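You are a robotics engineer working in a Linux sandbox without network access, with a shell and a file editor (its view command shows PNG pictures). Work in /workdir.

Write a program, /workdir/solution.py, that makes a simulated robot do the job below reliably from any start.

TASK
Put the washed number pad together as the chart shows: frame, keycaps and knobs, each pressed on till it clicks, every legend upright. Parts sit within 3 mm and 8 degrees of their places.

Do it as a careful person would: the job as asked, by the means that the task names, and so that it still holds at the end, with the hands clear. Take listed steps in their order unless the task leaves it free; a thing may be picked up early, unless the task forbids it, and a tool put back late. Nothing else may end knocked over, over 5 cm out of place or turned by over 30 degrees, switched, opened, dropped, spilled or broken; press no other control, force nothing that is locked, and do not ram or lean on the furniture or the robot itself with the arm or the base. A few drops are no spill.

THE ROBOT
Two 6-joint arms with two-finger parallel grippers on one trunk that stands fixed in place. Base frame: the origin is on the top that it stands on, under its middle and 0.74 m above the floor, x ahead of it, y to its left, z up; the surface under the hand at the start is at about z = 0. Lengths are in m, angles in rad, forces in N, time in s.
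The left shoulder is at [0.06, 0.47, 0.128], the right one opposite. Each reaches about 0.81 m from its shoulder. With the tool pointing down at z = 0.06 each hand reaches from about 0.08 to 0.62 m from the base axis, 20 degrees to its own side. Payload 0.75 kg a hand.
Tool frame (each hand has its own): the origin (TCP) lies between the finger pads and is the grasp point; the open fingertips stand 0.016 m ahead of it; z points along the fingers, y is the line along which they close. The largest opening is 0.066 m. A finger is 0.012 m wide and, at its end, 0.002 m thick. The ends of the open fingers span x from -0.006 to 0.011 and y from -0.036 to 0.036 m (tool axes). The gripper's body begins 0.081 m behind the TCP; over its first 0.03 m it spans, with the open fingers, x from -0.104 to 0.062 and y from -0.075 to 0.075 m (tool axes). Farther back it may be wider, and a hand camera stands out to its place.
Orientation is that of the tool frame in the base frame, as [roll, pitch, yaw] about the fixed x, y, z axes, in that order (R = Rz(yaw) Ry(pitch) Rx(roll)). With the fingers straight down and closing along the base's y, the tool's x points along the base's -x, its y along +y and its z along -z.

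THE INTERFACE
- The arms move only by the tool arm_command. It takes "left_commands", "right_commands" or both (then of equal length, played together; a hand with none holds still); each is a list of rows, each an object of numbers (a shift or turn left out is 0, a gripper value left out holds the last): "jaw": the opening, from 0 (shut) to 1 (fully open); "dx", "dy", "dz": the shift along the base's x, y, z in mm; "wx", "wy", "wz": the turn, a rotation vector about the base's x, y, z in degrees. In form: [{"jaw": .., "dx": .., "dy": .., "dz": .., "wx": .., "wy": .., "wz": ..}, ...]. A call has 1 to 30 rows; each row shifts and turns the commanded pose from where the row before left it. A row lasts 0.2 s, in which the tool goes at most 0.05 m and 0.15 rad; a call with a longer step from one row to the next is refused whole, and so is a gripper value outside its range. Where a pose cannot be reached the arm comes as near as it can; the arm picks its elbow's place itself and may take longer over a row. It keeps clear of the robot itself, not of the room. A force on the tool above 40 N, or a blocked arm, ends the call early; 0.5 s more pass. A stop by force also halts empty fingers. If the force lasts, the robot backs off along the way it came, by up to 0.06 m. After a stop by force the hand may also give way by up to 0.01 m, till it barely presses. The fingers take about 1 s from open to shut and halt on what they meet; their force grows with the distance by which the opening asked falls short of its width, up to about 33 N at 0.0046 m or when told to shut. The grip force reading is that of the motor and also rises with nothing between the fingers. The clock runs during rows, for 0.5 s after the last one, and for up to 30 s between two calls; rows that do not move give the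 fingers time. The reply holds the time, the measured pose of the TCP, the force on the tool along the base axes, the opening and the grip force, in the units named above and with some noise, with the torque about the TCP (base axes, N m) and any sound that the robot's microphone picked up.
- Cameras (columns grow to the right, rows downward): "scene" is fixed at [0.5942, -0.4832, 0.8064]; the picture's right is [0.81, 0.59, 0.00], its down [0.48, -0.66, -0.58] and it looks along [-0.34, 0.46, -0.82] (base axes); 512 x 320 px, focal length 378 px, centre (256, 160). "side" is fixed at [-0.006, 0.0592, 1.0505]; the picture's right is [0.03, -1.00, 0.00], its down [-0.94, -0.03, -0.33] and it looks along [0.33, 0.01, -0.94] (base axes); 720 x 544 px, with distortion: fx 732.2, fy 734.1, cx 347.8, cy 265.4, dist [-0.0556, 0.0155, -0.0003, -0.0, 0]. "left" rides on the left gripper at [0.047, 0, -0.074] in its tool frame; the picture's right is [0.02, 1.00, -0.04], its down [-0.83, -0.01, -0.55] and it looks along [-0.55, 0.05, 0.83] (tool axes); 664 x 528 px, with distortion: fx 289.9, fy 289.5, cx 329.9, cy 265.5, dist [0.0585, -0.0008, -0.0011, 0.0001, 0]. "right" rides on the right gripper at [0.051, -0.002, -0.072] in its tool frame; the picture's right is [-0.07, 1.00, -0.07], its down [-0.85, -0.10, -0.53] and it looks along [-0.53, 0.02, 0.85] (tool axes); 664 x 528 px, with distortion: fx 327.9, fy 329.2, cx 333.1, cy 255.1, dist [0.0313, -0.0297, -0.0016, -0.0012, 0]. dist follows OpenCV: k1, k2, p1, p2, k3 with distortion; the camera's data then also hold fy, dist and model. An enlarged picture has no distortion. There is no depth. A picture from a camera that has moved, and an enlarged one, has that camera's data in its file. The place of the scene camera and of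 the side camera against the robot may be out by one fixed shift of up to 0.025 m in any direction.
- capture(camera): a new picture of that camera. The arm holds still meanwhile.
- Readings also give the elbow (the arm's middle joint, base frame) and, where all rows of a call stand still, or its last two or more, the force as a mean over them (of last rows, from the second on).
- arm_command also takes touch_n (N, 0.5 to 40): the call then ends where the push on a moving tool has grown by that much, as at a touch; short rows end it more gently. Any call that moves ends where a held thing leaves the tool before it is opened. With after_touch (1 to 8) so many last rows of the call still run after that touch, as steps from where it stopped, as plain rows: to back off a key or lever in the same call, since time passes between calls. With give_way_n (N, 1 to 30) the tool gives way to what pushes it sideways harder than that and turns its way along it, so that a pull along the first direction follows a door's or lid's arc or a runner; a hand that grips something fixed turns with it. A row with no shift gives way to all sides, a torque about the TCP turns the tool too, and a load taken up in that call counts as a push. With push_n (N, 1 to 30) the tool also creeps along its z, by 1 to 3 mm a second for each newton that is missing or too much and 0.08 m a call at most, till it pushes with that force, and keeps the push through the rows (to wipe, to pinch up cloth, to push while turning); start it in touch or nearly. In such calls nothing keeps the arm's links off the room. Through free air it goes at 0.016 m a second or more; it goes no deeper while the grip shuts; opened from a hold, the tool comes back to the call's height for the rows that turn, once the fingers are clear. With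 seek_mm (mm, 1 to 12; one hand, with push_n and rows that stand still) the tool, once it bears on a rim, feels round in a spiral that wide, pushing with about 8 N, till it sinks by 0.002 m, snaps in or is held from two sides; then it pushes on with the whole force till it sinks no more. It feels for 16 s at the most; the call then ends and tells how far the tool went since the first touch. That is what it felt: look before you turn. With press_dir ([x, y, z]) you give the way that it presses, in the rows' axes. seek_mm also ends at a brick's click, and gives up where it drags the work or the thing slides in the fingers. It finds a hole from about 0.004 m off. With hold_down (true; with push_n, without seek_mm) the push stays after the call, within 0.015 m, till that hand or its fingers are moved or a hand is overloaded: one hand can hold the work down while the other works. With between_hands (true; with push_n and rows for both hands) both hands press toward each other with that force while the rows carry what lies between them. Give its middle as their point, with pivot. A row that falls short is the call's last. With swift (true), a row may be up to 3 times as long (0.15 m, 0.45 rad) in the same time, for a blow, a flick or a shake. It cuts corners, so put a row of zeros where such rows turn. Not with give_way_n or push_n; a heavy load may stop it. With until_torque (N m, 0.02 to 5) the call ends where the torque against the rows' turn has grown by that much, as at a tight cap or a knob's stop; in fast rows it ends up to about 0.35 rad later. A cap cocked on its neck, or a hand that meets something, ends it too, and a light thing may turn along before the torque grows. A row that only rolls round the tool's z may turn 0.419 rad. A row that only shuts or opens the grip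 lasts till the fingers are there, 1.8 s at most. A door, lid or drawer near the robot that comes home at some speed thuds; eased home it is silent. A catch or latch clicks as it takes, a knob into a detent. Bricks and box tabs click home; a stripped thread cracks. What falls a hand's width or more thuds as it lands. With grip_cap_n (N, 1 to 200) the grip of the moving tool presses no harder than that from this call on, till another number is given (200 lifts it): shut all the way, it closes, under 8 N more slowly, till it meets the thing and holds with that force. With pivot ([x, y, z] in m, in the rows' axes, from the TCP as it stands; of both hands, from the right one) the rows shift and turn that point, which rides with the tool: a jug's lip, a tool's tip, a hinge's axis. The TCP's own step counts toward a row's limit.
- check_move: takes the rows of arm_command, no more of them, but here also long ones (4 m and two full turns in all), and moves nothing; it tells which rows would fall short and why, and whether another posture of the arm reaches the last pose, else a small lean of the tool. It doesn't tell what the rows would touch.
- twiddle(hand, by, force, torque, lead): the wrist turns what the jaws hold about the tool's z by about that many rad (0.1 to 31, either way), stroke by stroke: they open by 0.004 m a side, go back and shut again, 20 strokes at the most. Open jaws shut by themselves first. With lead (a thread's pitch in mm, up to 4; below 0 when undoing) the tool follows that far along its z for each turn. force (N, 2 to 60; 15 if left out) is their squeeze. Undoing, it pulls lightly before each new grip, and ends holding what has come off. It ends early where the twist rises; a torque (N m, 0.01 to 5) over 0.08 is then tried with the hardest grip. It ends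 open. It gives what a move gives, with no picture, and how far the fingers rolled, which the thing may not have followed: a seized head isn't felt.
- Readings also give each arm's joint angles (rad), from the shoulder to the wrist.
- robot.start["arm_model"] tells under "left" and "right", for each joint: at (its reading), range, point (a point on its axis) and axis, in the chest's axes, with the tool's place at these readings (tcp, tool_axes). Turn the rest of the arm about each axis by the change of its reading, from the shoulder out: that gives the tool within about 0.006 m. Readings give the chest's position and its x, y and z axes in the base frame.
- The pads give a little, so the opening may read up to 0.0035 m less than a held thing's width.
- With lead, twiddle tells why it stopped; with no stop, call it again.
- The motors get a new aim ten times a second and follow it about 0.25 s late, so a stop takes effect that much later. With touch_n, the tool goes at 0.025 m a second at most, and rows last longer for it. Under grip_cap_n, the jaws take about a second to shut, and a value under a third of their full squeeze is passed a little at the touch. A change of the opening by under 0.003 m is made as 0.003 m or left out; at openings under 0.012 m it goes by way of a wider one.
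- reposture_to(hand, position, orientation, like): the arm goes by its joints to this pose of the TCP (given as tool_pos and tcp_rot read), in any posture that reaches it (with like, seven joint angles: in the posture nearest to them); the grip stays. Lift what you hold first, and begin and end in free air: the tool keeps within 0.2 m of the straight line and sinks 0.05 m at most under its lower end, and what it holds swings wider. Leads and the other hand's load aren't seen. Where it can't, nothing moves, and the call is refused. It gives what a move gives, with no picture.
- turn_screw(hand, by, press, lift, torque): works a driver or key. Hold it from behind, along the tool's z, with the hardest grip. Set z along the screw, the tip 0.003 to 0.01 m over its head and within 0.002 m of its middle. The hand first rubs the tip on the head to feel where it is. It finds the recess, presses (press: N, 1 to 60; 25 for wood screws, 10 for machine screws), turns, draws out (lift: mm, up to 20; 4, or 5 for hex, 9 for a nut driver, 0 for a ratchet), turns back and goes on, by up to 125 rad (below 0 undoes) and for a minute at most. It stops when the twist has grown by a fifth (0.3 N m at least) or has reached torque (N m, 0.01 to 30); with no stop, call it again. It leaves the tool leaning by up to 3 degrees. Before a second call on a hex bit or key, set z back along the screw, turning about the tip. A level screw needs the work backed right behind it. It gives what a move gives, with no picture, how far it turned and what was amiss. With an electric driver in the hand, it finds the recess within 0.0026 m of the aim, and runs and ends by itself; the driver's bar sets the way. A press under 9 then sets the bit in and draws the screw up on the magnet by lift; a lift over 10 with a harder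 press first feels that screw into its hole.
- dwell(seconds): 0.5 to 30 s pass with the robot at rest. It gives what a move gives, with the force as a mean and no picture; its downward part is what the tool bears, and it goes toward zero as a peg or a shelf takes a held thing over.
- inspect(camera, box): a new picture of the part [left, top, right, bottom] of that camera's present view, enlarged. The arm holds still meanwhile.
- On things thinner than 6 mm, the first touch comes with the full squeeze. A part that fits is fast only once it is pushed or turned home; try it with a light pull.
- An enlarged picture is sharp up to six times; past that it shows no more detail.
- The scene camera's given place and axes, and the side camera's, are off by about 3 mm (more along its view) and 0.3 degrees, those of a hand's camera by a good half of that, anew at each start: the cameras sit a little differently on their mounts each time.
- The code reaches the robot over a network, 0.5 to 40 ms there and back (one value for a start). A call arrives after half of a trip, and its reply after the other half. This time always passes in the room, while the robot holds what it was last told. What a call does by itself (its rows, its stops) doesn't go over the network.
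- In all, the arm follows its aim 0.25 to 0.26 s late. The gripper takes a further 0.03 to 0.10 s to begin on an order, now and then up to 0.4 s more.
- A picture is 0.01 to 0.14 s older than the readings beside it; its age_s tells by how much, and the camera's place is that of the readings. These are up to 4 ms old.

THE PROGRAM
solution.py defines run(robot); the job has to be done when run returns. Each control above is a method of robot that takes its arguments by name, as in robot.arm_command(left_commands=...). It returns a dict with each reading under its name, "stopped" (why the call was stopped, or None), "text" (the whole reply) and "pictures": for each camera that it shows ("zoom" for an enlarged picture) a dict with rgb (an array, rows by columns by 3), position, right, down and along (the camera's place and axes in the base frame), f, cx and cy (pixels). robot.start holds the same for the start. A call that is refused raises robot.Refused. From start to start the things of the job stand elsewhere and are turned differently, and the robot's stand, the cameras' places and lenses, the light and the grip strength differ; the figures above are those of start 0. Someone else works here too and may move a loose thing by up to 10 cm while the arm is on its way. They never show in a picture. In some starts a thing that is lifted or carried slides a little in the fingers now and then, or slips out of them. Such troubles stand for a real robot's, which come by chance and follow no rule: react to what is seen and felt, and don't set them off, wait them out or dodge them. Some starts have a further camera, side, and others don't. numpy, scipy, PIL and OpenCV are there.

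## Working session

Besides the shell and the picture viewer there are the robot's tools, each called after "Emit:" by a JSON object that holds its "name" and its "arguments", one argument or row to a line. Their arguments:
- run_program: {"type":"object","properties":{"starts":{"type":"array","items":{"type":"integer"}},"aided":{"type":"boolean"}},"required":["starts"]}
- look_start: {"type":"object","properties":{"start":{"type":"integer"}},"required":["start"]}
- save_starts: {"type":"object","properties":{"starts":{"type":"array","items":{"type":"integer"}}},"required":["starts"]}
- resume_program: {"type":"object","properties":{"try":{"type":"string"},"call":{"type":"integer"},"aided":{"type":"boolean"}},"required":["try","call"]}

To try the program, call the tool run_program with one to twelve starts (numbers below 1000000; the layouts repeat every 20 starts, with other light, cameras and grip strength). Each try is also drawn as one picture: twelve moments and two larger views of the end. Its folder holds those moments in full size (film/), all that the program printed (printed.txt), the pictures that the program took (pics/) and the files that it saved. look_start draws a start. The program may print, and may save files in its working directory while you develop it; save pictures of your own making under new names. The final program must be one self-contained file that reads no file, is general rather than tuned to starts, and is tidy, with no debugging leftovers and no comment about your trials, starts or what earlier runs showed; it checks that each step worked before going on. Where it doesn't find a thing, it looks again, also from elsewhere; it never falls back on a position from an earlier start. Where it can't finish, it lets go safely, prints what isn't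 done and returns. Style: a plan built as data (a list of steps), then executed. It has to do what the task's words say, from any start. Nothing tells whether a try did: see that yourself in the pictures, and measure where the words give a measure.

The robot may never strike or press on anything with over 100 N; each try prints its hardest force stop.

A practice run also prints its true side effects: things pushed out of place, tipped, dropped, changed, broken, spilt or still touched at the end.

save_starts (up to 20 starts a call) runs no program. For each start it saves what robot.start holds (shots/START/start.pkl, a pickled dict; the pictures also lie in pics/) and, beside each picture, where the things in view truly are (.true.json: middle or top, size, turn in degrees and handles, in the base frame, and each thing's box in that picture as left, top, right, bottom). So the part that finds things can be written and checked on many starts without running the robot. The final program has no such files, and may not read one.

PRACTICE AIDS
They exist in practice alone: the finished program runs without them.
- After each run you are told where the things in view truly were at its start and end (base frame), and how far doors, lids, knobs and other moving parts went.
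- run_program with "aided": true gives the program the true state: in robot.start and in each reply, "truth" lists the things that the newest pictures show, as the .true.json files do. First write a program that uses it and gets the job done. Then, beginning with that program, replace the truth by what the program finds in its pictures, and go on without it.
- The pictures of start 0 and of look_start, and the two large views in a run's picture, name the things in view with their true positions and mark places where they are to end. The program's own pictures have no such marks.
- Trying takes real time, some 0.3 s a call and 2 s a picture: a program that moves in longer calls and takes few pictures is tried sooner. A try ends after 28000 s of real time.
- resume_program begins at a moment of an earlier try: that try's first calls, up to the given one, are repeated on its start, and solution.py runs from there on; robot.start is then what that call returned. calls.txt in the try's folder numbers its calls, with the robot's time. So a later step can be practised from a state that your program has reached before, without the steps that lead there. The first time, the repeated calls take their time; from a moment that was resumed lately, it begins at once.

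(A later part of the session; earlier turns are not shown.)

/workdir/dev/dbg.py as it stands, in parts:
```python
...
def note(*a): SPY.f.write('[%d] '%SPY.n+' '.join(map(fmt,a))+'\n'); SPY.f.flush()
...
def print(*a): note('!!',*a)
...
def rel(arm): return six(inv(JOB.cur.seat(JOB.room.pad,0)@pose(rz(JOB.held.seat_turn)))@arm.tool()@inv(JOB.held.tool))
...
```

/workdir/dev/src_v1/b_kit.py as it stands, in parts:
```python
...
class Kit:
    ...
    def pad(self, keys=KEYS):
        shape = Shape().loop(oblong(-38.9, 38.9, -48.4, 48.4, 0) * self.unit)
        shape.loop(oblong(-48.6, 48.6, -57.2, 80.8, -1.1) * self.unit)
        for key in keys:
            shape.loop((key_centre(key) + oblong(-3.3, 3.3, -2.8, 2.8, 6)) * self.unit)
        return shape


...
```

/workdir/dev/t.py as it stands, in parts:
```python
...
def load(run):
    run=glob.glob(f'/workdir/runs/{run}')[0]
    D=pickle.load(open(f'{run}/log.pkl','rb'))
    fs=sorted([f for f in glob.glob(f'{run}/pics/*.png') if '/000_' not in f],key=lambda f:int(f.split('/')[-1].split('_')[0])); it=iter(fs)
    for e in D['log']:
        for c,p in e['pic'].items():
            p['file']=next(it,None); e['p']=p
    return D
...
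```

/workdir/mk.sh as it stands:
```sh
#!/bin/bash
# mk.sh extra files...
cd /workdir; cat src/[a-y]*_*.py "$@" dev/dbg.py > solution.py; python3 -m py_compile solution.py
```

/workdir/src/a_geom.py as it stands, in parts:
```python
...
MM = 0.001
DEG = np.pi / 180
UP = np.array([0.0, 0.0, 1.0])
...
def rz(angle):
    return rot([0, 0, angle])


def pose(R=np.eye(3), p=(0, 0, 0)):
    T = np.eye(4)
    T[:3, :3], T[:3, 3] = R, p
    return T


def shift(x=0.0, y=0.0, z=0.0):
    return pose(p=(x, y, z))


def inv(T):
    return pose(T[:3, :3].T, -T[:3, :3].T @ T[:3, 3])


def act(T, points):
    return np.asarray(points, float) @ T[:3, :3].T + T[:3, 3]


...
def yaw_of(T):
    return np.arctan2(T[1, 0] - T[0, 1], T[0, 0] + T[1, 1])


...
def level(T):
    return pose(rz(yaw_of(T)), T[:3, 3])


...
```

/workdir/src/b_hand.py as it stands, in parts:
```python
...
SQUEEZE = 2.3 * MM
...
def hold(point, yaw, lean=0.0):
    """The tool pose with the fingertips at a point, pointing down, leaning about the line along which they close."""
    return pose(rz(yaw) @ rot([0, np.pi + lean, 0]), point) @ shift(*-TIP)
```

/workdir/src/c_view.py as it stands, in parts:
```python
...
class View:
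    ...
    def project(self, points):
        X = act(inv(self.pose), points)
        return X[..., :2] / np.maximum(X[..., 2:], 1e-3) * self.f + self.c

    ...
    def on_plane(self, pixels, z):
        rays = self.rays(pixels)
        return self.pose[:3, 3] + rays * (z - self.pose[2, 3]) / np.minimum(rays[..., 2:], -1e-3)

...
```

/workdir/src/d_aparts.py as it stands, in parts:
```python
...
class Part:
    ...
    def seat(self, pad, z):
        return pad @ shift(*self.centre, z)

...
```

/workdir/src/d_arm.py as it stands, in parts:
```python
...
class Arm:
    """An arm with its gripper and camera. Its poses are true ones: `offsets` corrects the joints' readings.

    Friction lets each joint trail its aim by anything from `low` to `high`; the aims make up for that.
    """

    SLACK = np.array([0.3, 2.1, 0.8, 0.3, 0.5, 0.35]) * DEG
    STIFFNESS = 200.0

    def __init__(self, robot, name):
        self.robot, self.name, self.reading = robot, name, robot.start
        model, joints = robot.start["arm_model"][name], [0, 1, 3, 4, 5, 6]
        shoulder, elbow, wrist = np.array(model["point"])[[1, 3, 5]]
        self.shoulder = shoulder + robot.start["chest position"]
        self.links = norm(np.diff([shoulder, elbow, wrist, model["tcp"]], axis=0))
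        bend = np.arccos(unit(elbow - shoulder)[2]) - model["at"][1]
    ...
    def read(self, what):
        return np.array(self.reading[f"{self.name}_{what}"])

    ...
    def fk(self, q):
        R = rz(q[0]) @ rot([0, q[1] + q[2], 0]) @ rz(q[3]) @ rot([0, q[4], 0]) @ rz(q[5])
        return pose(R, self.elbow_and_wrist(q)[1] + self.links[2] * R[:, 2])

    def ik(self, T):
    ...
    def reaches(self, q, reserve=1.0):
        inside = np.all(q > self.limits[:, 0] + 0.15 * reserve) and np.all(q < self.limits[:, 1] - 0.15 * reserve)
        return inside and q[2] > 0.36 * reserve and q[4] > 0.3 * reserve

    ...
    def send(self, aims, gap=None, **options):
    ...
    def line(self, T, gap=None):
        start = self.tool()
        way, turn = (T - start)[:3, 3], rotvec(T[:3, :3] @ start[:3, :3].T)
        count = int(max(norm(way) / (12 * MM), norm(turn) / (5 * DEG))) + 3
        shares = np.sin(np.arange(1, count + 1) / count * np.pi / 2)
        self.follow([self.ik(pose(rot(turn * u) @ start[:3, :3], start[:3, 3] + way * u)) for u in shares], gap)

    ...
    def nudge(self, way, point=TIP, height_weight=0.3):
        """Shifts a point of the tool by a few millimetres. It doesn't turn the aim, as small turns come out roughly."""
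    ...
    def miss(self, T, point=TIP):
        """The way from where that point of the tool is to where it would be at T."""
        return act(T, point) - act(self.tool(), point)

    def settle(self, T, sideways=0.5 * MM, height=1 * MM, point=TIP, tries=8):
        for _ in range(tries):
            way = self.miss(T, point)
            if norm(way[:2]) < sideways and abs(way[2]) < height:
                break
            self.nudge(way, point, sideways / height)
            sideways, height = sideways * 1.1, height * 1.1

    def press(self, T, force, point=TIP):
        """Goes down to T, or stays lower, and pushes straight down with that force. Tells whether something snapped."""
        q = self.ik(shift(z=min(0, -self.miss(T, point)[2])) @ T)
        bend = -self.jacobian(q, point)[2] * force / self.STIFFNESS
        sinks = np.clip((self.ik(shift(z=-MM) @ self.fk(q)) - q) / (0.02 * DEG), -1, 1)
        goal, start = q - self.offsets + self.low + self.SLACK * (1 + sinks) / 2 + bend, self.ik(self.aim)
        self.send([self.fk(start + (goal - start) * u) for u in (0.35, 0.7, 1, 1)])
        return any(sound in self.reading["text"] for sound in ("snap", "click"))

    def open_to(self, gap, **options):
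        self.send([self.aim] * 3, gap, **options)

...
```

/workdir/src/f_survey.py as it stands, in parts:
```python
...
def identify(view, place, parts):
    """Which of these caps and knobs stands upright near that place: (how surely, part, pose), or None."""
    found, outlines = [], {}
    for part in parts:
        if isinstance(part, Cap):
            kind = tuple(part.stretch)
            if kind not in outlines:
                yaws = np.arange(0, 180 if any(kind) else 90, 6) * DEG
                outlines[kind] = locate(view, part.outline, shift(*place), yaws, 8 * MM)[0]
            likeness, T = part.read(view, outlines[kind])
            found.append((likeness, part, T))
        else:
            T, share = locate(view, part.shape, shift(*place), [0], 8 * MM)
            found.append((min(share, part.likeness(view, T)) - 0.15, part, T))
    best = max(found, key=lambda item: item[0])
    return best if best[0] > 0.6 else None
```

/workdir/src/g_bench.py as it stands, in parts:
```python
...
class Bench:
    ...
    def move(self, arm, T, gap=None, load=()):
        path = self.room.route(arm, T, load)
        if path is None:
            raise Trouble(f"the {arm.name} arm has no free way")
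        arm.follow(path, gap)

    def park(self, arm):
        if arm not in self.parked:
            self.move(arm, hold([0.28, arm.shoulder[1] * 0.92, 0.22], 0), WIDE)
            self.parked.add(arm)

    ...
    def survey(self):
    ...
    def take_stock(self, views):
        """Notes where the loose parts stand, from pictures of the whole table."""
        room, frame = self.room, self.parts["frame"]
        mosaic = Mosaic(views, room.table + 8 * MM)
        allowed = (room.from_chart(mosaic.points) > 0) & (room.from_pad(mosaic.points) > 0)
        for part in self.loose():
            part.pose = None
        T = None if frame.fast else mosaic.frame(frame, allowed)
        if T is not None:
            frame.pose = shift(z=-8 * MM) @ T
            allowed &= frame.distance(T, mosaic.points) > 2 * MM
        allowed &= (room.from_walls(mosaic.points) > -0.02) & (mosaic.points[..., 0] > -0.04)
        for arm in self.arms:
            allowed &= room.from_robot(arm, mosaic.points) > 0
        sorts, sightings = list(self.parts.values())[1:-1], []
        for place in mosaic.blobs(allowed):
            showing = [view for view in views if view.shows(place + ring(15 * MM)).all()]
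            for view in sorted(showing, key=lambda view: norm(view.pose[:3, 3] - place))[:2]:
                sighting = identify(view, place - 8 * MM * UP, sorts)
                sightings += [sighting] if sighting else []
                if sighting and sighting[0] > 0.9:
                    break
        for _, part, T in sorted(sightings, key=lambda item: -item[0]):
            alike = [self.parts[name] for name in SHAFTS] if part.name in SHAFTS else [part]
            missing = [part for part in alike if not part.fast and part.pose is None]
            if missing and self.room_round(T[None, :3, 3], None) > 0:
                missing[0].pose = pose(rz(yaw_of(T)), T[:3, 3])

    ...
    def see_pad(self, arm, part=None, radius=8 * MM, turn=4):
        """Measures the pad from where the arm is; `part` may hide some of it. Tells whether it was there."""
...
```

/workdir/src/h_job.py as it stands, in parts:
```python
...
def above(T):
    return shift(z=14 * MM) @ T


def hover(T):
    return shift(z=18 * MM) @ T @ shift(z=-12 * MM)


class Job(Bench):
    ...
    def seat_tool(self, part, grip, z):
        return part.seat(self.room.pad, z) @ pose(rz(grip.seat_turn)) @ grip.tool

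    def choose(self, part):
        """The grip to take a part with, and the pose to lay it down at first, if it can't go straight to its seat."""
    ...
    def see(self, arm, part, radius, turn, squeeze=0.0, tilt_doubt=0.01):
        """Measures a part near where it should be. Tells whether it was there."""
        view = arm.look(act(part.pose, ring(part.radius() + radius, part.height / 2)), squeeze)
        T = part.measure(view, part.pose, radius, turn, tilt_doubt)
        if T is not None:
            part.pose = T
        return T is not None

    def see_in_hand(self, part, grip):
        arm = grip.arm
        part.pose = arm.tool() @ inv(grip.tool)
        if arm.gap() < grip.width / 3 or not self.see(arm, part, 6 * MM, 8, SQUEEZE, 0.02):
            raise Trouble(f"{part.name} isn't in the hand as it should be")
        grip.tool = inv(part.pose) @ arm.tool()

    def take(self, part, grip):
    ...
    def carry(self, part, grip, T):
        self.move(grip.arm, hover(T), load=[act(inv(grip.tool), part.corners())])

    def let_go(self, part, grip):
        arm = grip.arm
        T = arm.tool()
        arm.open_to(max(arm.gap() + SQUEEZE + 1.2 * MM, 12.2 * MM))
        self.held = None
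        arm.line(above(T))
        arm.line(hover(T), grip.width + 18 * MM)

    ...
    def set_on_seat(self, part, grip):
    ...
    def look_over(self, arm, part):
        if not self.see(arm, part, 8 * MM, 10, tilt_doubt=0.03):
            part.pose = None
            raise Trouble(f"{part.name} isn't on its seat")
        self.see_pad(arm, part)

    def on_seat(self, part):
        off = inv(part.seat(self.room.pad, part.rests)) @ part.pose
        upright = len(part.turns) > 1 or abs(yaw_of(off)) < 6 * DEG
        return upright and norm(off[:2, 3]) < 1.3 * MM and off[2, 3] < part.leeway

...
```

View /workdir/v/m1.png

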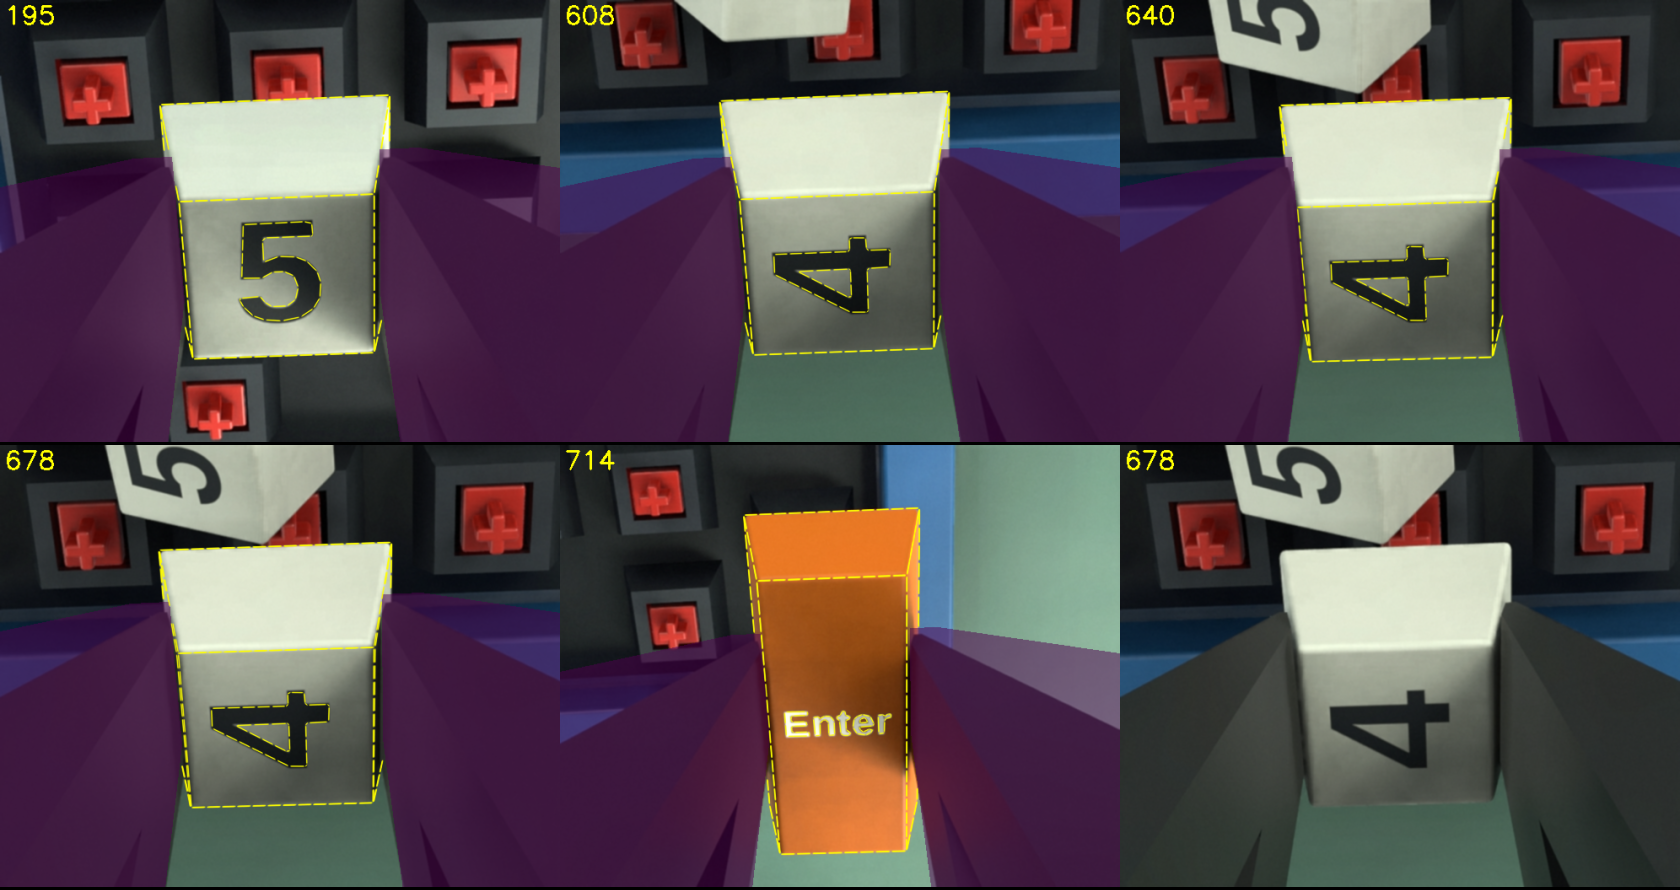

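```bash
cd /workdir; cp -r src dev/src_v2; python3 - <<'EOF'
import re
p='src/d_arm.py'; s=open(p).read()
s=s.replace("STIFFNESS = 200.0","STIFFNESS = 260.0")
s=s.replace('''        self.send([self.fk(start + (goal - start) * u) for u in (0.35, 0.7, 1, 1)])
        return any''','''        try:
            self.send([self.fk(start + (goal - start) * u) for u in (0.35, 0.7, 1, 1)])
        except Trouble:
            pass
        return any''')
open(p,'w').write(s)
p='src/g_bench.py'; s=open(p).read()
s=s.replace("missing[0].pose = pose(rz(yaw_of(T)), T[:3, 3])","missing[0].pose = level(T)")
open(p,'w').write(s)
p='src/f_survey.py'; s=open(p).read()
s=s.replace('''    best = max(found, key=lambda item: item[0])
    return best if best[0] > 0.6 else None''','''    sureness, part, T = max(found, key=lambda item: item[0])
    top = act(T, part.height * UP)
    T = shift(*(view.on_plane(view.project(top), place[2] + part.height) - top)) @ T
    return (sureness, part, T) if sureness > 0.6 else None''')
open(p,'w').write(s)
EOF
cat > dev/x7.py <<'EOF'
def run(robot):
    J=Job(robot); J.survey()
    F=J.parts['frame']; SPY.tag='frame'; J.cur=F
    grip,spot=J.choose(F); J.take(F,grip); J.set_on_seat(F,grip); J.on_seat(F); arm=grip.arm
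    def state():
        J.see(arm,F,4*MM,3,tilt_doubt=0.05); J.see_pad(arm,F); J.on_seat(F)
    def push(x,y,yaw,gap,forces=(4,10,17,24,29)):
        note('-- push',x,y,yaw,gap)
        def tool(z): return J.room.pad@hold(np.array([x,y,7.6+z])*J.unit,yaw*DEG)
        if not arm.reaches(arm.ik(tool(0))): yaw+=180
        J.move(arm,hover(tool(3)),gap*MM); J.see_pad(arm,F); arm.line(tool(7)); arm.settle(tool(6),0.8*MM,1.5*MM,tries=4)
        s=False
        for f in forces:
            s=arm.press(tool(0),f)
            if f in(4,24) or s: state()
            if s: break
        arm.line(above(tool(0))); arm.line(hover(tool(0)),40*MM); state()
        return s
    mode=int(abs(robot.start['left_tool_pos'][0])*1e4)%3; note('mode',mode)
    band=[(0,54,-90,0)]; corners=[(44,66,-135,0),(-44,-45,45,0),(-44,66,-45,0),(44,-45,135,0)]
    diag=[(22,29,-135,62),(-22,-29,45,62)]
    for p in [band+corners+diag,corners+band+diag,diag+band+corners][mode]:
        if push(*p): break
    F.fast=True; F.home=(inv(J.room.pad)@F.pose)[2,3]
    # cap: does it turn in the grip?
    C=J.parts['5']; SPY.tag='5'; J.cur=C; grip,spot=J.choose(C); arm=grip.arm
    oo=arm.open_to
    def open_to(g):
        J.see(arm,C,4*MM,4,tilt_doubt=0.05); oo(g); J.see(arm,C,4*MM,4,SQUEEZE,0.05)
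    arm.open_to=open_to; J.take(C,grip); del arm.open_to
    J.carry(C,grip,J.seat_tool(C,grip,5*MM)); J.see_in_hand(C,grip); J.see_pad(arm,C)
    def state2(P):
        try: J.see_in_hand(P,grip)
        except Trouble: pass
        J.see_pad(arm,P); J.on_seat(P)
    def dip(P,d,forces):
        note('-- dip',d)
        def tool(z): return P.seat(J.room.pad,z)@shift(d[0]*MM,d[1]*MM)@pose(rz(grip.seat_turn))@grip.tool
        arm.line(tool(P.meets+4*MM)); state2(P); pt=inv(grip.tool)[:3,3]
        arm.settle(tool(P.meets+2*MM),0.35*MM,MM,point=pt)
        arm.nudge(arm.miss(tool(P.meets-1.5*MM),pt),pt,0.5)
        for f in forces:
            s=arm.press(tool(P.rests-P.travel),f,pt); note('     rel',rel(arm))
            if s: break
        state2(P)
        return s
    for d in [(0,0),(1.2,0),(0,-1.2),(-1.8,0),(0,1.8),(2.5,0),(0,-2.5)]:
        if dip(C,d,(0,2)): break
    else: dip(C,(0,0),(0,4,8,12,16,20,25))
    J.let_go(C,grip); C.pose=C.seat(J.room.pad,C.home); J.look_over(arm,C); J.on_seat(C); C.fast=True
    K=J.parts['left knob']; SPY.tag='knob'; J.cur=K; grip,spot=J.choose(K); arm=grip.arm; J.take(K,grip)
    J.carry(K,grip,J.seat_tool(K,grip,10*MM)); state2(K)
    dip(K,(0,0),(0,2,5,9,13,17,21,25,29))
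    J.let_go(K,grip); J.look_over(arm,K); J.on_seat(K)
    for a in J.arms: J.park(a)
EOF
bash mk.sh dev/x7.py; python3 - <<'EOF'
import pickle
for n in range(20):
    s=pickle.load(open(f'/workdir/shots/{n}/start.pkl','rb')); print(n,int(abs(s['left_tool_pos'][0])*1e4)%3,end='; ')
EOF
```

```text
0 2; 1 2; 2 1; 3 1; 4 2; 5 0; 6 1; 7 2; 8 2; 9 1; 10 1; 11 2; 12 2; 13 1; 14 1; 15 1; 16 2; 17 0; 18 0; 19 1; 
```

Emit:
{"name": "run_program", "arguments": {
  "starts": [2,4,10,16,17,18]
}}

```text
start 2: the program ran to its end; ended at 392 s after 355 calls; force stops 4, the hardest at 40 N; side effects: none; picture: runs/013_start2/film.png
truly, at the start (base frame, m): number pad middle [0.286, 0.012, 0.014], turned -98.0 degrees; top frame middle [0.316, 0.204, -0.001], turned -90.0 degrees; num lock keycap middle [0.203, -0.305, 0.001], turned 77.0 degrees; divide keycap middle [0.268, 0.091, 0.001], turned -104.0 degrees; times keycap middle [0.377, -0.023, 0.001], turned 168.0 degrees; minus keycap middle [0.254, -0.211, 0.001], turned -48.0 degrees; seven keycap middle [0.128, 0.08, 0.001], turned 42.0 degrees; eight keycap middle [0.183, -0.069, 0.001], turned 166.0 degrees; nine keycap middle [0.223, 0.099, 0.001], turned -131.0 degrees; plus keycap middle [0.152, -0.339, 0.001], turned -137.0 degrees; four keycap middle [0.108, -0.196, 0.001], turned 61.0 degrees; five keycap middle [0.249, -0.16, 0.001], turned 61.0 degrees; six keycap middle [0.047, 0.321, 0.001], turned -150.0 degrees; one keycap middle [0.075, -0.036, 0.001], turned -141.0 degrees; two keycap middle [0.312, -0.124, 0.001], turned 20.0 degrees; three keycap middle [0.235, 0.377, 0.001], turned 15.0 degrees
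truly, at the end (base frame, m): number pad middle [0.285, 0.008, 0.014], turned -98.0 degrees; top frame middle [0.285, 0.008, 0.02], turned -98.0 degrees; num lock keycap middle [0.203, -0.305, 0.001], turned 77.0 degrees; divide keycap middle [0.268, 0.091, 0.001], turned -104.0 degrees; times keycap middle [0.377, -0.023, 0.001], turned 168.0 degrees; minus keycap middle [0.254, -0.211, 0.001], turned -48.0 degrees; seven keycap middle [0.128, 0.08, 0.001], turned 42.0 degrees; eight keycap middle [0.183, -0.069, 0.001], turned 166.0 degrees; nine keycap middle [0.223, 0.099, 0.001], turned -131.0 degrees; plus keycap middle [0.152, -0.339, 0.001], turned -137.0 degrees; four keycap middle [0.108, -0.196, 0.001], turned 61.0 degrees; five keycap middle [0.275, 0.018, 0.028], turned 82.0 degrees; six keycap middle [0.047, 0.321, 0.001], turned -150.0 degrees; one keycap middle [0.075, -0.036, 0.001], turned -141.0 degrees; two keycap middle [0.312, -0.124, 0.001], turned 20.0 degrees; three keycap middle [0.235, 0.377, 0.001], turned 15.0 degrees

start 4: the program ran to its end; ended at 140 s after 121 calls; force stops 0; side effects: none; picture: runs/013_start4/film.png
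truly, at the start (base frame, m): number pad middle [0.198, -0.027, 0.014], turned 105.0 degrees; top frame middle [0.289, 0.126, 0.0], turned -79.0 degrees; num lock keycap middle [0.152, -0.139, 0.002], turned -42.0 degrees; divide keycap middle [0.369, 0.022, 0.002], turned -162.0 degrees; times keycap middle [0.213, 0.346, 0.002], turned 71.0 degrees; minus keycap middle [0.239, 0.295, 0.002], turned -11.0 degrees; seven keycap middle [0.204, -0.318, 0.002], turned -177.0 degrees; eight keycap middle [0.223, -0.263, 0.002], turned -175.0 degrees; nine keycap middle [0.367, -0.111, 0.002], turned -131.0 degrees; plus keycap middle [0.206, -0.405, 0.002], turned 90.0 degrees; four keycap middle [0.303, -0.109, 0.002], turned 173.0 degrees; five keycap middle [0.386, -0.311, 0.002], turned -9.0 degrees; six keycap middle [0.334, -0.129, 0.002], turned 85.0 degrees; one keycap middle [0.094, -0.248, 0.002], turned -166.0 degrees; two keycap middle [0.178, 0.23, 0.002], turned 43.0 degrees; three keycap middle [0.319, 0.038, 0.002], turned 89.0 degrees
truly, at the end (base frame, m): number pad middle [0.198, -0.027, 0.014], turned 105.0 degrees; top frame middle [0.355, 0.161, 0.0], turned -80.0 degrees; num lock keycap middle [0.152, -0.139, 0.002], turned -42.0 degrees; divide keycap middle [0.369, 0.022, 0.002], turned -162.0 degrees; times keycap middle [0.213, 0.346, 0.002], turned 71.0 degrees; minus keycap middle [0.239, 0.295, 0.002], turned -11.0 degrees; seven keycap middle [0.204, -0.318, 0.002], turned -177.0 degrees; eight keycap middle [0.223, -0.263, 0.002], turned -175.0 degrees; nine keycap middle [0.367, -0.111, 0.002], turned -131.0 degrees; plus keycap middle [0.206, -0.405, 0.002], turned 90.0 degrees; four keycap middle [0.303, -0.109, 0.002],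 turned 173.0 degrees; five keycap middle [0.386, -0.311, 0.002], turned -9.0 degrees; six keycap middle [0.334, -0.129, 0.002], turned 85.0 degrees; one keycap middle [0.094, -0.248, 0.002], turned -166.0 degrees; two keycap middle [0.178, 0.23, 0.002], turned 43.0 degrees; three keycap middle [0.319, 0.038, 0.002], turned 89.0 degrees

start 10: the program ran to its end; ended at 189 s after 160 calls; force stops 0; side effects: the hand isn't clear of np frame; picture: runs/013_start10/film.png
truly, at the start (base frame, m): number pad middle [0.304, -0.05, 0.017], turned -92.0 degrees; top frame middle [0.333, 0.098, 0.002], turned -161.0 degrees; num lock keycap middle [0.174, -0.326, 0.004], turned -9.0 degrees; divide keycap middle [0.339, -0.402, 0.004], turned -58.0 degrees; times keycap middle [0.162, 0.163, 0.004], turned 14.0 degrees; minus keycap middle [0.184, -0.124, 0.004], turned 90.0 degrees; seven keycap middle [0.233, -0.416, 0.004], turned 25.0 degrees; eight keycap middle [0.456, -0.413, 0.004], turned 78.0 degrees; nine keycap middle [0.331, -0.209, 0.004], turned 127.0 degrees; plus keycap middle [0.181, 0.341, 0.004], turned 53.0 degrees; four keycap middle [0.265, -0.125, 0.004], turned -37.0 degrees; five keycap middle [0.229, 0.03, 0.004], turned -150.0 degrees; six keycap middle [0.12, 0.259, 0.004], turned 70.0 degrees; one keycap middle [0.094, -0.129, 0.004], turned -57.0 degrees; two keycap middle [0.154, 0.023, 0.004], turned 36.0 degrees; three keycap middle [0.173, 0.209, 0.004], turned -112.0 degrees
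truly, at the end (base frame, m): number pad middle [0.304, -0.052, 0.017], turned -93.0 degrees; top frame middle [0.304, -0.052, 0.024], turned -93.0 degrees; num lock keycap middle [0.174, -0.326, 0.004], turned -9.0 degrees; divide keycap middle [0.339, -0.402, 0.004], turned -58.0 degrees; times keycap middle [0.162, 0.163, 0.004], turned 14.0 degrees; minus keycap middle [0.184, -0.124, 0.004], turned 90.0 degrees; seven keycap middle [0.233, -0.416, 0.004], turned 25.0 degrees; eight keycap middle [0.456, -0.413, 0.004], turned 78.0 degrees; nine keycap middle [0.331, -0.209, 0.004], turned 127.0 degrees; plus keycap middle [0.181, 0.341, 0.004], turned 53.0 degrees; four keycap middle [0.265, -0.125, 0.004], turned -37.0 degrees; five keycap middle [0.229, 0.03, 0.004], turned -150.0 degrees; six keycap middle [0.12, 0.259, 0.004], turned 70.0 degrees; one keycap middle [0.094, -0.129, 0.004], turned -57.0 degrees; two keycap middle [0.154, 0.023, 0.004], turned 36.0 degrees; three keycap middle [0.173, 0.209, 0.004], turned -112.0 degrees

start 16: the program ran to its end; ended at 365 s after 324 calls; force stops 2, the hardest at 40 N; side effects: the hand isn't clear of np knob1; picture: runs/013_start16/film.png
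truly, at the start (base frame, m): number pad middle [0.254, -0.015, 0.011], turned -96.0 degrees; top frame middle [0.243, 0.157, -0.004], turned 87.0 degrees; num lock keycap middle [0.163, 0.073, -0.002], turned 122.0 degrees; divide keycap middle [0.083, -0.344, -0.002], turned 168.0 degrees; times keycap middle [0.185, 0.304, -0.002], turned -167.0 degrees; minus keycap middle [0.072, -0.254, -0.002], turned 10.0 degrees; seven keycap middle [0.164, -0.285, -0.002], turned 15.0 degrees; eight keycap middle [0.011, 0.078, -0.002], turned -177.0 degrees; nine keycap middle [0.287, -0.208, -0.002], turned -71.0 degrees; plus keycap middle [0.343, 0.128, -0.002], turned -3.0 degrees; four keycap middle [0.284, -0.161, -0.002], turned -69.0 degrees; five keycap middle [0.295, -0.328, -0.002], turned 112.0 degrees; six keycap middle [0.222, -0.242, -0.002], turned -64.0 degrees; one keycap middle [0.169, -0.213, -0.002], turned 131.0 degrees; two keycap middle [0.151, -0.154, -0.002], turned 70.0 degrees; three keycap middle [0.004, -0.174, -0.002], turned -54.0 degrees
truly, at the end (base frame, m): number pad middle [0.254, -0.017, 0.011], turned -95.0 degrees; top frame middle [0.254, -0.017, 0.017], turned -95.0 degrees; num lock keycap middle [0.163, 0.073, -0.002], turned 122.0 degrees; divide keycap middle [0.083, -0.344, -0.002], turned 168.0 degrees; times keycap middle [0.185, 0.304, -0.002], turned -167.0 degrees; minus keycap middle [0.072, -0.254, -0.002], turned 10.0 degrees; seven keycap middle [0.164, -0.285, -0.002], turned 15.0 degrees; eight keycap middle [0.011, 0.078, -0.002], turned -177.0 degrees; nine keycap middle [0.287, -0.208, -0.002], turned -71.0 degrees; plus keycap middle [0.343, 0.128, -0.002], turned -3.0 degrees; four keycap middle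 [0.284, -0.161, -0.002], turned -69.0 degrees; five keycap middle [0.244, -0.007, 0.025], turned 85.0 degrees; six keycap middle [0.222, -0.242, -0.002], turned -64.0 degrees; one keycap middle [0.169, -0.213, -0.002], turned 131.0 degrees; two keycap middle [0.151, -0.154, -0.002], turned 70.0 degrees; three keycap middle [0.004, -0.174, -0.002], turned -54.0 degrees

start 17: the program ran to its end; ended at 216 s after 200 calls; force stops 5, the hardest at 41 N; side effects: np stem two is still touched; picture: runs/013_start17/film.png
truly, at the start (base frame, m): number pad middle [0.355, -0.02, 0.01], turned 83.0 degrees; top frame middle [0.257, 0.216, -0.005], turned -180.0 degrees; num lock keycap middle [0.371, 0.293, -0.003], turned 110.0 degrees; divide keycap middle [0.23, -0.33, -0.003], turned -45.0 degrees; times keycap middle [0.331, -0.12, -0.003], turned 97.0 degrees; minus keycap middle [0.245, -0.009, -0.003], turned 128.0 degrees; seven keycap middle [0.142, -0.024, -0.003], turned -127.0 degrees; eight keycap middle [0.257, -0.424, -0.003], turned 53.0 degrees; nine keycap middle [0.086, -0.07, -0.003], turned -42.0 degrees; plus keycap middle [0.358, -0.169, -0.003], turned -15.0 degrees; four keycap middle [0.176, 0.003, -0.003], turned 30.0 degrees; five keycap middle [0.141, -0.3, -0.003], turned -126.0 degrees; six keycap middle [0.386, 0.186, -0.003], turned -166.0 degrees; one keycap middle [0.142, 0.212, -0.003], turned -41.0 degrees; two keycap middle [0.365, -0.33, -0.003], turned -16.0 degrees; three keycap middle [0.392, 0.366, -0.003], turned 66.0 degrees
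truly, at the end (base frame, m): number pad middle [0.352, -0.019, 0.01], turned 84.0 degrees; top frame middle [0.352, -0.019, 0.017], turned 84.0 degrees; num lock keycap middle [0.371, 0.293, -0.003], turned 110.0 degrees; divide keycap middle [0.23, -0.33, -0.003], turned -45.0 degrees; times keycap middle [0.331, -0.12, -0.003], turned 97.0 degrees; minus keycap middle [0.245, -0.009, -0.003], turned 128.0 degrees; seven keycap middle [0.142, -0.024, -0.003], turned -127.0 degrees; eight keycap middle [0.257, -0.424, -0.003], turned 53.0 degrees; nine keycap middle [0.086, -0.07, -0.003], turned -42.0 degrees; plus keycap middle [0.358, -0.169, -0.003], turned -15.0 degrees; four keycap middle [0.176, 0.003, -0.003], turned 30.0 degrees; five keycap middle [0.141, -0.3, -0.003], turned -126.0 degrees; six keycap middle [0.386, 0.186, -0.003], turned -166.0 degrees; one keycap middle [0.142, 0.212, -0.003], turned -41.0 degrees; two keycap middle [0.365, -0.33, -0.003], turned -16.0 degrees; three keycap middle [0.392, 0.366, -0.003], turned 66.0 degrees

start 18: the program ran to its end; ended at 191 s after 174 calls; force stops 1, the hardest at 40 N; side effects: none; picture: runs/013_start18/film.png
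truly, at the start (base frame, m): number pad middle [0.263, -0.015, 0.017], turned -88.0 degrees; top frame middle [0.071, 0.159, 0.002], turned 170.0 degrees; num lock keycap middle [0.333, 0.196, 0.004], turned -4.0 degrees; divide keycap middle [0.204, -0.155, 0.004], turned 125.0 degrees; times keycap middle [0.138, 0.048, 0.004], turned 31.0 degrees; minus keycap middle [0.328, 0.074, 0.004], turned 14.0 degrees; seven keycap middle [0.172, -0.195, 0.004], turned -102.0 degrees; eight keycap middle [0.081, 0.026, 0.004], turned -110.0 degrees; nine keycap middle [0.274, -0.196, 0.004], turned -76.0 degrees; plus keycap middle [0.358, -0.072, 0.004], turned 163.0 degrees; four keycap middle [0.031, -0.231, 0.004], turned -168.0 degrees; five keycap middle [0.248, -0.333, 0.004], turned 88.0 degrees; six keycap middle [0.019, 0.277, 0.004], turned 122.0 degrees; one keycap middle [0.332, -0.125, 0.004], turned 126.0 degrees; two keycap middle [0.17, 0.33, 0.004], turned 54.0 degrees; three keycap middle [0.094, -0.16, 0.004], turned 142.0 degrees
truly, at the end (base frame, m): number pad middle [0.263, -0.016, 0.017], turned -88.0 degrees; top frame middle [0.263, -0.017, 0.024], turned -88.0 degrees; num lock keycap middle [0.333, 0.196, 0.004], turned -4.0 degrees; divide keycap middle [0.204, -0.155, 0.004], turned 125.0 degrees; times keycap middle [0.138, 0.048, 0.004], turned 31.0 degrees; minus keycap middle [0.328, 0.074, 0.004], turned 14.0 degrees; seven keycap middle [0.172, -0.195, 0.004], turned -102.0 degrees; eight keycap middle [0.081, 0.026, 0.004], turned -110.0 degrees; nine keycap middle [0.274, -0.196, 0.004], turned -76.0 degrees; plus keycap middle [0.358, -0.072, 0.004], turned 163.0 degrees; four keycap middle [0.031, -0.231, 0.004], turned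 -168.0 degrees; five keycap middle [0.248, -0.333, 0.004], turned 88.0 degrees; six keycap middle [0.019, 0.277, 0.004], turned 122.0 degrees; one keycap middle [0.332, -0.125, 0.004], turned 126.0 degrees; two keycap middle [0.17, 0.33, 0.004], turned 54.0 degrees; three keycap middle [0.094, -0.16, 0.004], turned 142.0 degrees
```

```bash
cd /workdir; cat > dev/n.sh <<'EOF'
#!/bin/bash
# n.sh RUN [grep -v pattern]
sed -e 's/arm_command stopped in row.*limit at \([0-9]*\) N.*measured one'"'"'/STOP \1/' -e 's/arm_command None //' -e 's/   */ /g' /workdir/runs/$1/notes.txt | grep -v -E "${2:-zzzz}" | cut -c1-150
EOF
chmod +x dev/n.sh; dev/n.sh 013_start2 'see True|pad True' | head -170
```

```text
[118] cal [0.1 -0.1 0.4 -1.6 -1.1 0.8 -0.0 -0.1 0.3 0.1 -0.2 -3.4] [11.7 -6.8 11.3] -1.32 -3.18 n 12 rms [1.8 1.4 0.9 1.7 2.0 0.4]
[118] stock missing [] s 0.94
[118] choose left at [302.0 206.0 -6.5] pt [-41.4 23.5 1.5] lean 0 cost 0.00 1.01 None
[130] settle [-2.0 -0.5 -1.4] -> [0.4 -0.2 -0.5] [-0.5 -0.3 0.1] 4
[131] gap 0.00 7.70
[145] settle [0.6 0.3 -1.1] -> [0.3 0.5 -1.1] [-0.1 -0.1 0.4] 5
[152] settle [-0.4 1.2 -4.3] -> [-0.6 -0.1 1.3] [0.2 0.1 -0.6] 4
[153] down [0.2 1.3 2.8 0.4 -0.3 0.6] F [8.6 1.3 14.3]
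[154] down [0.2 1.3 2.9 0.7 -0.6 0.6] F [10.6 0.7 16.1]
[155] down [0.2 1.3 2.9 0.8 -0.8 0.7] F [8.2 2.6 17.8]
[156] down [0.1 1.3 2.9 1.1 -0.9 0.7] F [8.3 3.1 19.3]
[157] gap 12.20 11.50
[161] on_seat True [-0.7 0.5 2.0 -0.0 0.2 -0.1]
[161] mode 1
[161] -- push 44 66 -135 0
[166] settle [2.1 -0.9 2.8] -> [0.4 -0.2 0.0] [-0.3 -0.3 -0.4] 1
[167] press 4 [-0.1 0.3 1.2] F [27.5 -0.4 8.3] False
[169] on_seat True [-0.1 0.5 1.8 -0.8 1.0 -0.1]
[170] press 10 [-1.5 0.5 0.7] F [-24.0 -0.3 0.5] False
[171] press 17 [-2.2 0.5 0.6] F [1.4 0.3 11.6] False
[172] press 24 [-2.2 0.4 0.6] F [6.9 -0.6 20.3] False
[174] on_seat True [-0.1 0.1 1.7 -0.6 1.0 -0.1]
[175] press 29 [-2.3 0.5 0.5] F [-22.1 -0.1 16.7] False
[179] on_seat True [-0.9 0.1 1.9 0.4 -1.4 -0.8]
[179] -- push -44 -45 45 0
[184] settle [0.5 -0.5 -2.3] -> [0.5 -0.7 0.8] [-0.4 -0.0 -0.0] 1
[185] press 4 [0.1 -0.3 3.8] F [0.1 -2.3 19.0] False
[186] see False [0.0 0.0 0.0 0.0 0.0 0.0] share 0.08
[187] pad False [0.0 0.0 0.0 0.0 0.0 0.0] share 0.17
[187] on_seat False [-1.5 -0.2 4.5 0.4 -1.4 -0.9]
[188] press 10 [0.1 -0.3 3.8] F [3.8 -1.8 23.8] False
[189] press 17 [0.1 -0.2 3.7] F [-5.6 -0.8 25.2] False
[190] press 24 [0.1 -0.2 3.7] F [1.8 -0.1 35.0] False
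[191] see False [0.0 0.0 0.0 0.0 0.0 0.0] share 0.17
[192] pad False [0.0 0.0 0.0 0.0 0.0 0.0] share 0.17
[192] on_seat False [-1.5 -0.2 4.5 0.4 -1.4 -0.9]
[193] STOP 40]
[193] press 29 [0.4 0.2 3.9] F [8.7 -0.4 3.0] False
[197] on_seat False [0.3 -1.9 3.3 -1.1 -1.3 -1.2]
[197] -- push -44 66 -45 0
[200] pad False [0.0 0.0 0.0 0.0 0.0 0.0] share 0.42
[203] settle [-2.4 -0.5 2.1] -> [-0.4 0.2 0.3] [-0.8 -0.8 -0.0] 2
[204] press 4 [0.4 0.3 1.5] F [15.5 -0.6 15.4] False
[205] see False [0.0 0.0 0.0 0.0 0.0 0.0] share 0.08
[206] pad False [0.0 0.0 0.0 0.0 0.0 0.0] share 0.17
[206] on_seat False [0.3 -1.9 3.3 -1.1 -1.3 -1.2]
[207] press 10 [0.4 0.3 1.5] F [4.1 -0.1 16.7] False
[208] press 17 [0.4 0.2 1.5] F [17.2 -0.8 26.9] False
[209] press 24 [0.3 0.2 1.4] F [10.6 -0.7 30.5] False
[210] see False [0.0 0.0 0.0 0.0 0.0 0.0] share 0.08
[211] pad False [0.0 0.0 0.0 0.0 0.0 0.0] share 0.08
[211] on_seat False [0.3 -1.9 3.3 -1.1 -1.3 -1.2]
[212] STOP 40]
[212] press 29 [0.3 0.3 1.6] F [-2.7 0.2 -1.1] False
[216] on_seat False [-1.6 1.1 4.3 -0.6 1.2 -0.4]
[216] -- push 44 -45 135 0
[219] pad False [0.0 0.0 0.0 0.0 0.0 0.0] share 0.33
[223] settle [1.1 -3.0 2.4] -> [-0.1 0.7 -0.9] [0.3 -0.1 -0.1] 3
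[224] press 4 [-0.2 -0.4 2.5] F [-0.2 -0.7 9.8] False
[225] see False [0.0 0.0 0.0 0.0 0.0 0.0] share 0.00
[226] pad False [0.0 0.0 0.0 0.0 0.0 0.0] share 0.00
[226] on_seat False [-1.6 1.1 4.3 -0.6 1.2 -0.4]
[227] press 10 [-0.2 -0.3 2.5] F [13.8 -0.2 20.7] False
[228] press 17 [-0.2 -0.4 2.5] F [17.1 -0.3 25.8] False
[229] press 24 [-0.3 -0.4 2.5] F [10.1 0.4 28.5] False
[230] see False [0.0 0.0 0.0 0.0 0.0 0.0] share 0.25
[231] pad False [0.0 0.0 0.0 0.0 0.0 0.0] share 0.00
[231] on_seat False [-1.6 1.1 4.3 -0.6 1.2 -0.4]
[232] STOP 40]
[232] press 29 [-0.1 -0.3 2.6] F [9.1 0.5 1.6] False
[236] on_seat False [2.7 -0.4 2.2 -0.3 -0.2 -0.1]
[236] -- push 0 54 -90 0
[240] pad False [0.0 0.0 0.0 0.0 0.0 0.0] share 0.50
[242] settle [0.3 -2.0 4.0] -> [-0.3 -0.3 0.5] [-0.4 -0.2 0.1] 1
[243] press 4 [0.3 0.4 1.9] F [19.2 0.7 13.5] False
[244] see False [0.0 0.0 0.0 0.0 0.0 0.0] share 0.49
[245] on_seat False [6.2 -1.2 3.0 -0.6 0.1 0.2]
[246] press 10 [1.3 -2.5 2.4] F [20.7 -0.7 16.0] False
[247] press 17 [1.1 -2.5 2.4] F [19.6 -0.3 19.5] False
[248] press 24 [1.0 -2.4 2.4] F [22.7 -1.1 25.3] False
[249] see False [0.0 0.0 0.0 0.0 0.0 0.0] share 0.44
[250] pad False [0.0 0.0 0.0 0.0 0.0 0.0] share 0.25
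[250] on_seat False [6.2 -1.2 3.0 -0.6 0.1 0.2]
[251] STOP 40]
[251] press 29 [1.0 -2.7 2.1] F [-6.3 0.4 -0.7] True
[252] see False [0.0 0.0 0.0 0.0 0.0 0.0] share 0.46
[253] pad False [0.0 0.0 0.0 0.0 0.0 0.0] share 0.17
[253] on_seat False [6.2 -1.2 3.0 -0.6 0.1 0.2]
[256] see False [0.0 0.0 0.0 0.0 0.0 0.0] share 0.49
[257] on_seat True [0.3 -0.1 2.4 -0.6 -0.1 -0.2]
[257] choose right at [246.8 -158.1 -6.5] pt [0.0 0.0 6.1] lean 0 cost 0.00 0.37 None
[265] settle [0.0 0.1 -1.1] -> [0.6 0.3 0.3] [0.2 -0.4 -0.1] 1
[267] gap 0.00 13.60
[274] -- dip (0, 0)
[277] on_seat False [-3.5 -1.0 13.6 0.1 0.4 0.0]
[282] settle [0.4 -3.6 -2.2] -> [0.3 -0.4 -1.2] [0.3 -0.5 -0.0] 5
[283] down [-1.3 -0.1 9.0 -0.3 0.2 0.1] F [12.3 0.8 3.4]
[284] press 0 [0.1 -0.2 2.7] F [-0.3 -0.7 1.2] False
[284] rel [-0.1 0.2 6.2 -0.2 0.3 0.0]
[285] press 2 [0.1 -0.2 1.7] F [13.4 -0.2 6.2] False
[285] rel [-0.1 0.2 5.2 -0.2 0.3 -0.0]
[287] on_seat True [0.3 0.1 5.3 0.1 0.2 0.3]
[287] -- dip (1.2, 0)
[290] on_seat False [1.2 0.0 20.2 -0.3 0.7 -0.3]
[294] settle [-0.0 0.1 -8.8] -> [0.3 0.2 0.8] [-1.3 -0.0 0.3] 4
[295] down [0.4 -0.1 9.9 -0.1 1.7 -0.4] F [18.4 0.9 1.0]
[296] press 0 [0.1 -0.2 3.0] F [-17.2 -0.5 3.3] False
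[296] rel [1.1 0.2 6.4 0.1 0.5 0.0]
[297] press 2 [0.2 0.2 1.9] F [-2.8 -0.2 7.8] False
[297] rel [0.9 -0.1 5.3 0.1 0.5 0.0]
[299] on_seat True [0.4 -0.0 5.2 0.3 0.4 -0.0]
[299] -- dip (0, -1.2)
[302] on_seat False [1.2 -0.6 12.3 -0.1 -0.2 -0.1]
[308] settle [-0.4 1.3 -0.9] -> [0.2 0.2 -1.6] [0.0 -0.1 0.1] 6
[309] down [-0.0 -1.0 7.9 -0.0 0.4 -0.1] F [9.1 0.7 7.6]
[310] ['heard: snap']
[310] press 0 [0.0 -0.3 3.2] F [-20.4 -0.6 15.7] True
[310] rel [0.1 -0.9 6.7 -0.0 0.1 -0.1]
[312] on_seat True [0.3 -0.0 3.9 0.8 1.1 -0.2]
[313] gap 16.40 16.40
[317] on_seat False [0.1 0.2 8.5 0.7 0.3 -0.4]
[320] choose left at [119.9 -109.4 -6.5] pt [0.0 0.0 5.6] lean 0 cost 0.53 1.15 None
[326] settle [4.0 -1.6 1.5] -> [0.0 0.6 0.5] [-0.6 -0.1 0.5] 1
[327] gap 0.00 15.40
[333] on_seat False [-9.0 -6.4 35.5 3.0 -0.8 -179.7]
[333] -- dip (0, 0)
[336] on_seat False [1.6 0.8 38.7 1.7 2.4 -179.9]
[340] settle [-0.2 1.5 -19.8] -> [0.0 0.2 -0.9] [1.2 1.2 -0.3] 4
[341] down [-0.9 -1.4 17.3 -1.8 1.4 0.4] F [4.8 0.7 5.3]
[342] press 0 [-2.5 0.9 -3.7] F [-19.6 -0.2 -1.3] False
[342] rel [2.5 1.0 7.6 -0.0 -0.1 0.1]
[343] press 2 [-2.3 1.2 -7.6] F [-11.5 -0.2 3.3] False
[343] rel [2.7 0.7 3.7 0.2 -0.5 0.1]
[344] press 5 [-1.9 1.3 -7.8] F [2.3 0.3 11.9] False
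[344] rel [2.4 0.4 3.5 0.1 -0.4 0.1]
[345] press 9 [-1.7 1.3 -8.1] F [4.9 0.5 16.5] False
[345] rel [2.2 0.3 3.2 0.1 -0.3 0.1]
[346] ['heard: snap']
[346] press 13 [-1.9 1.4 -10.7] F [16.0 -0.1 20.3] True
[346] rel [2.5 0.3 0.6 -0.1 -0.3 0.3]
[347] see False [0.0 0.0 0.0 0.0 0.0 0.0] share 0.48
[348] on_seat False [-2.1 0.0 0.6 -0.3 -2.2 180.0]
[349] gap 18.90 17.50
[353] on_seat True [0.0 0.4 8.3 -0.9 2.2 -179.8]
[355] real 376.04 cpu 38.49
```

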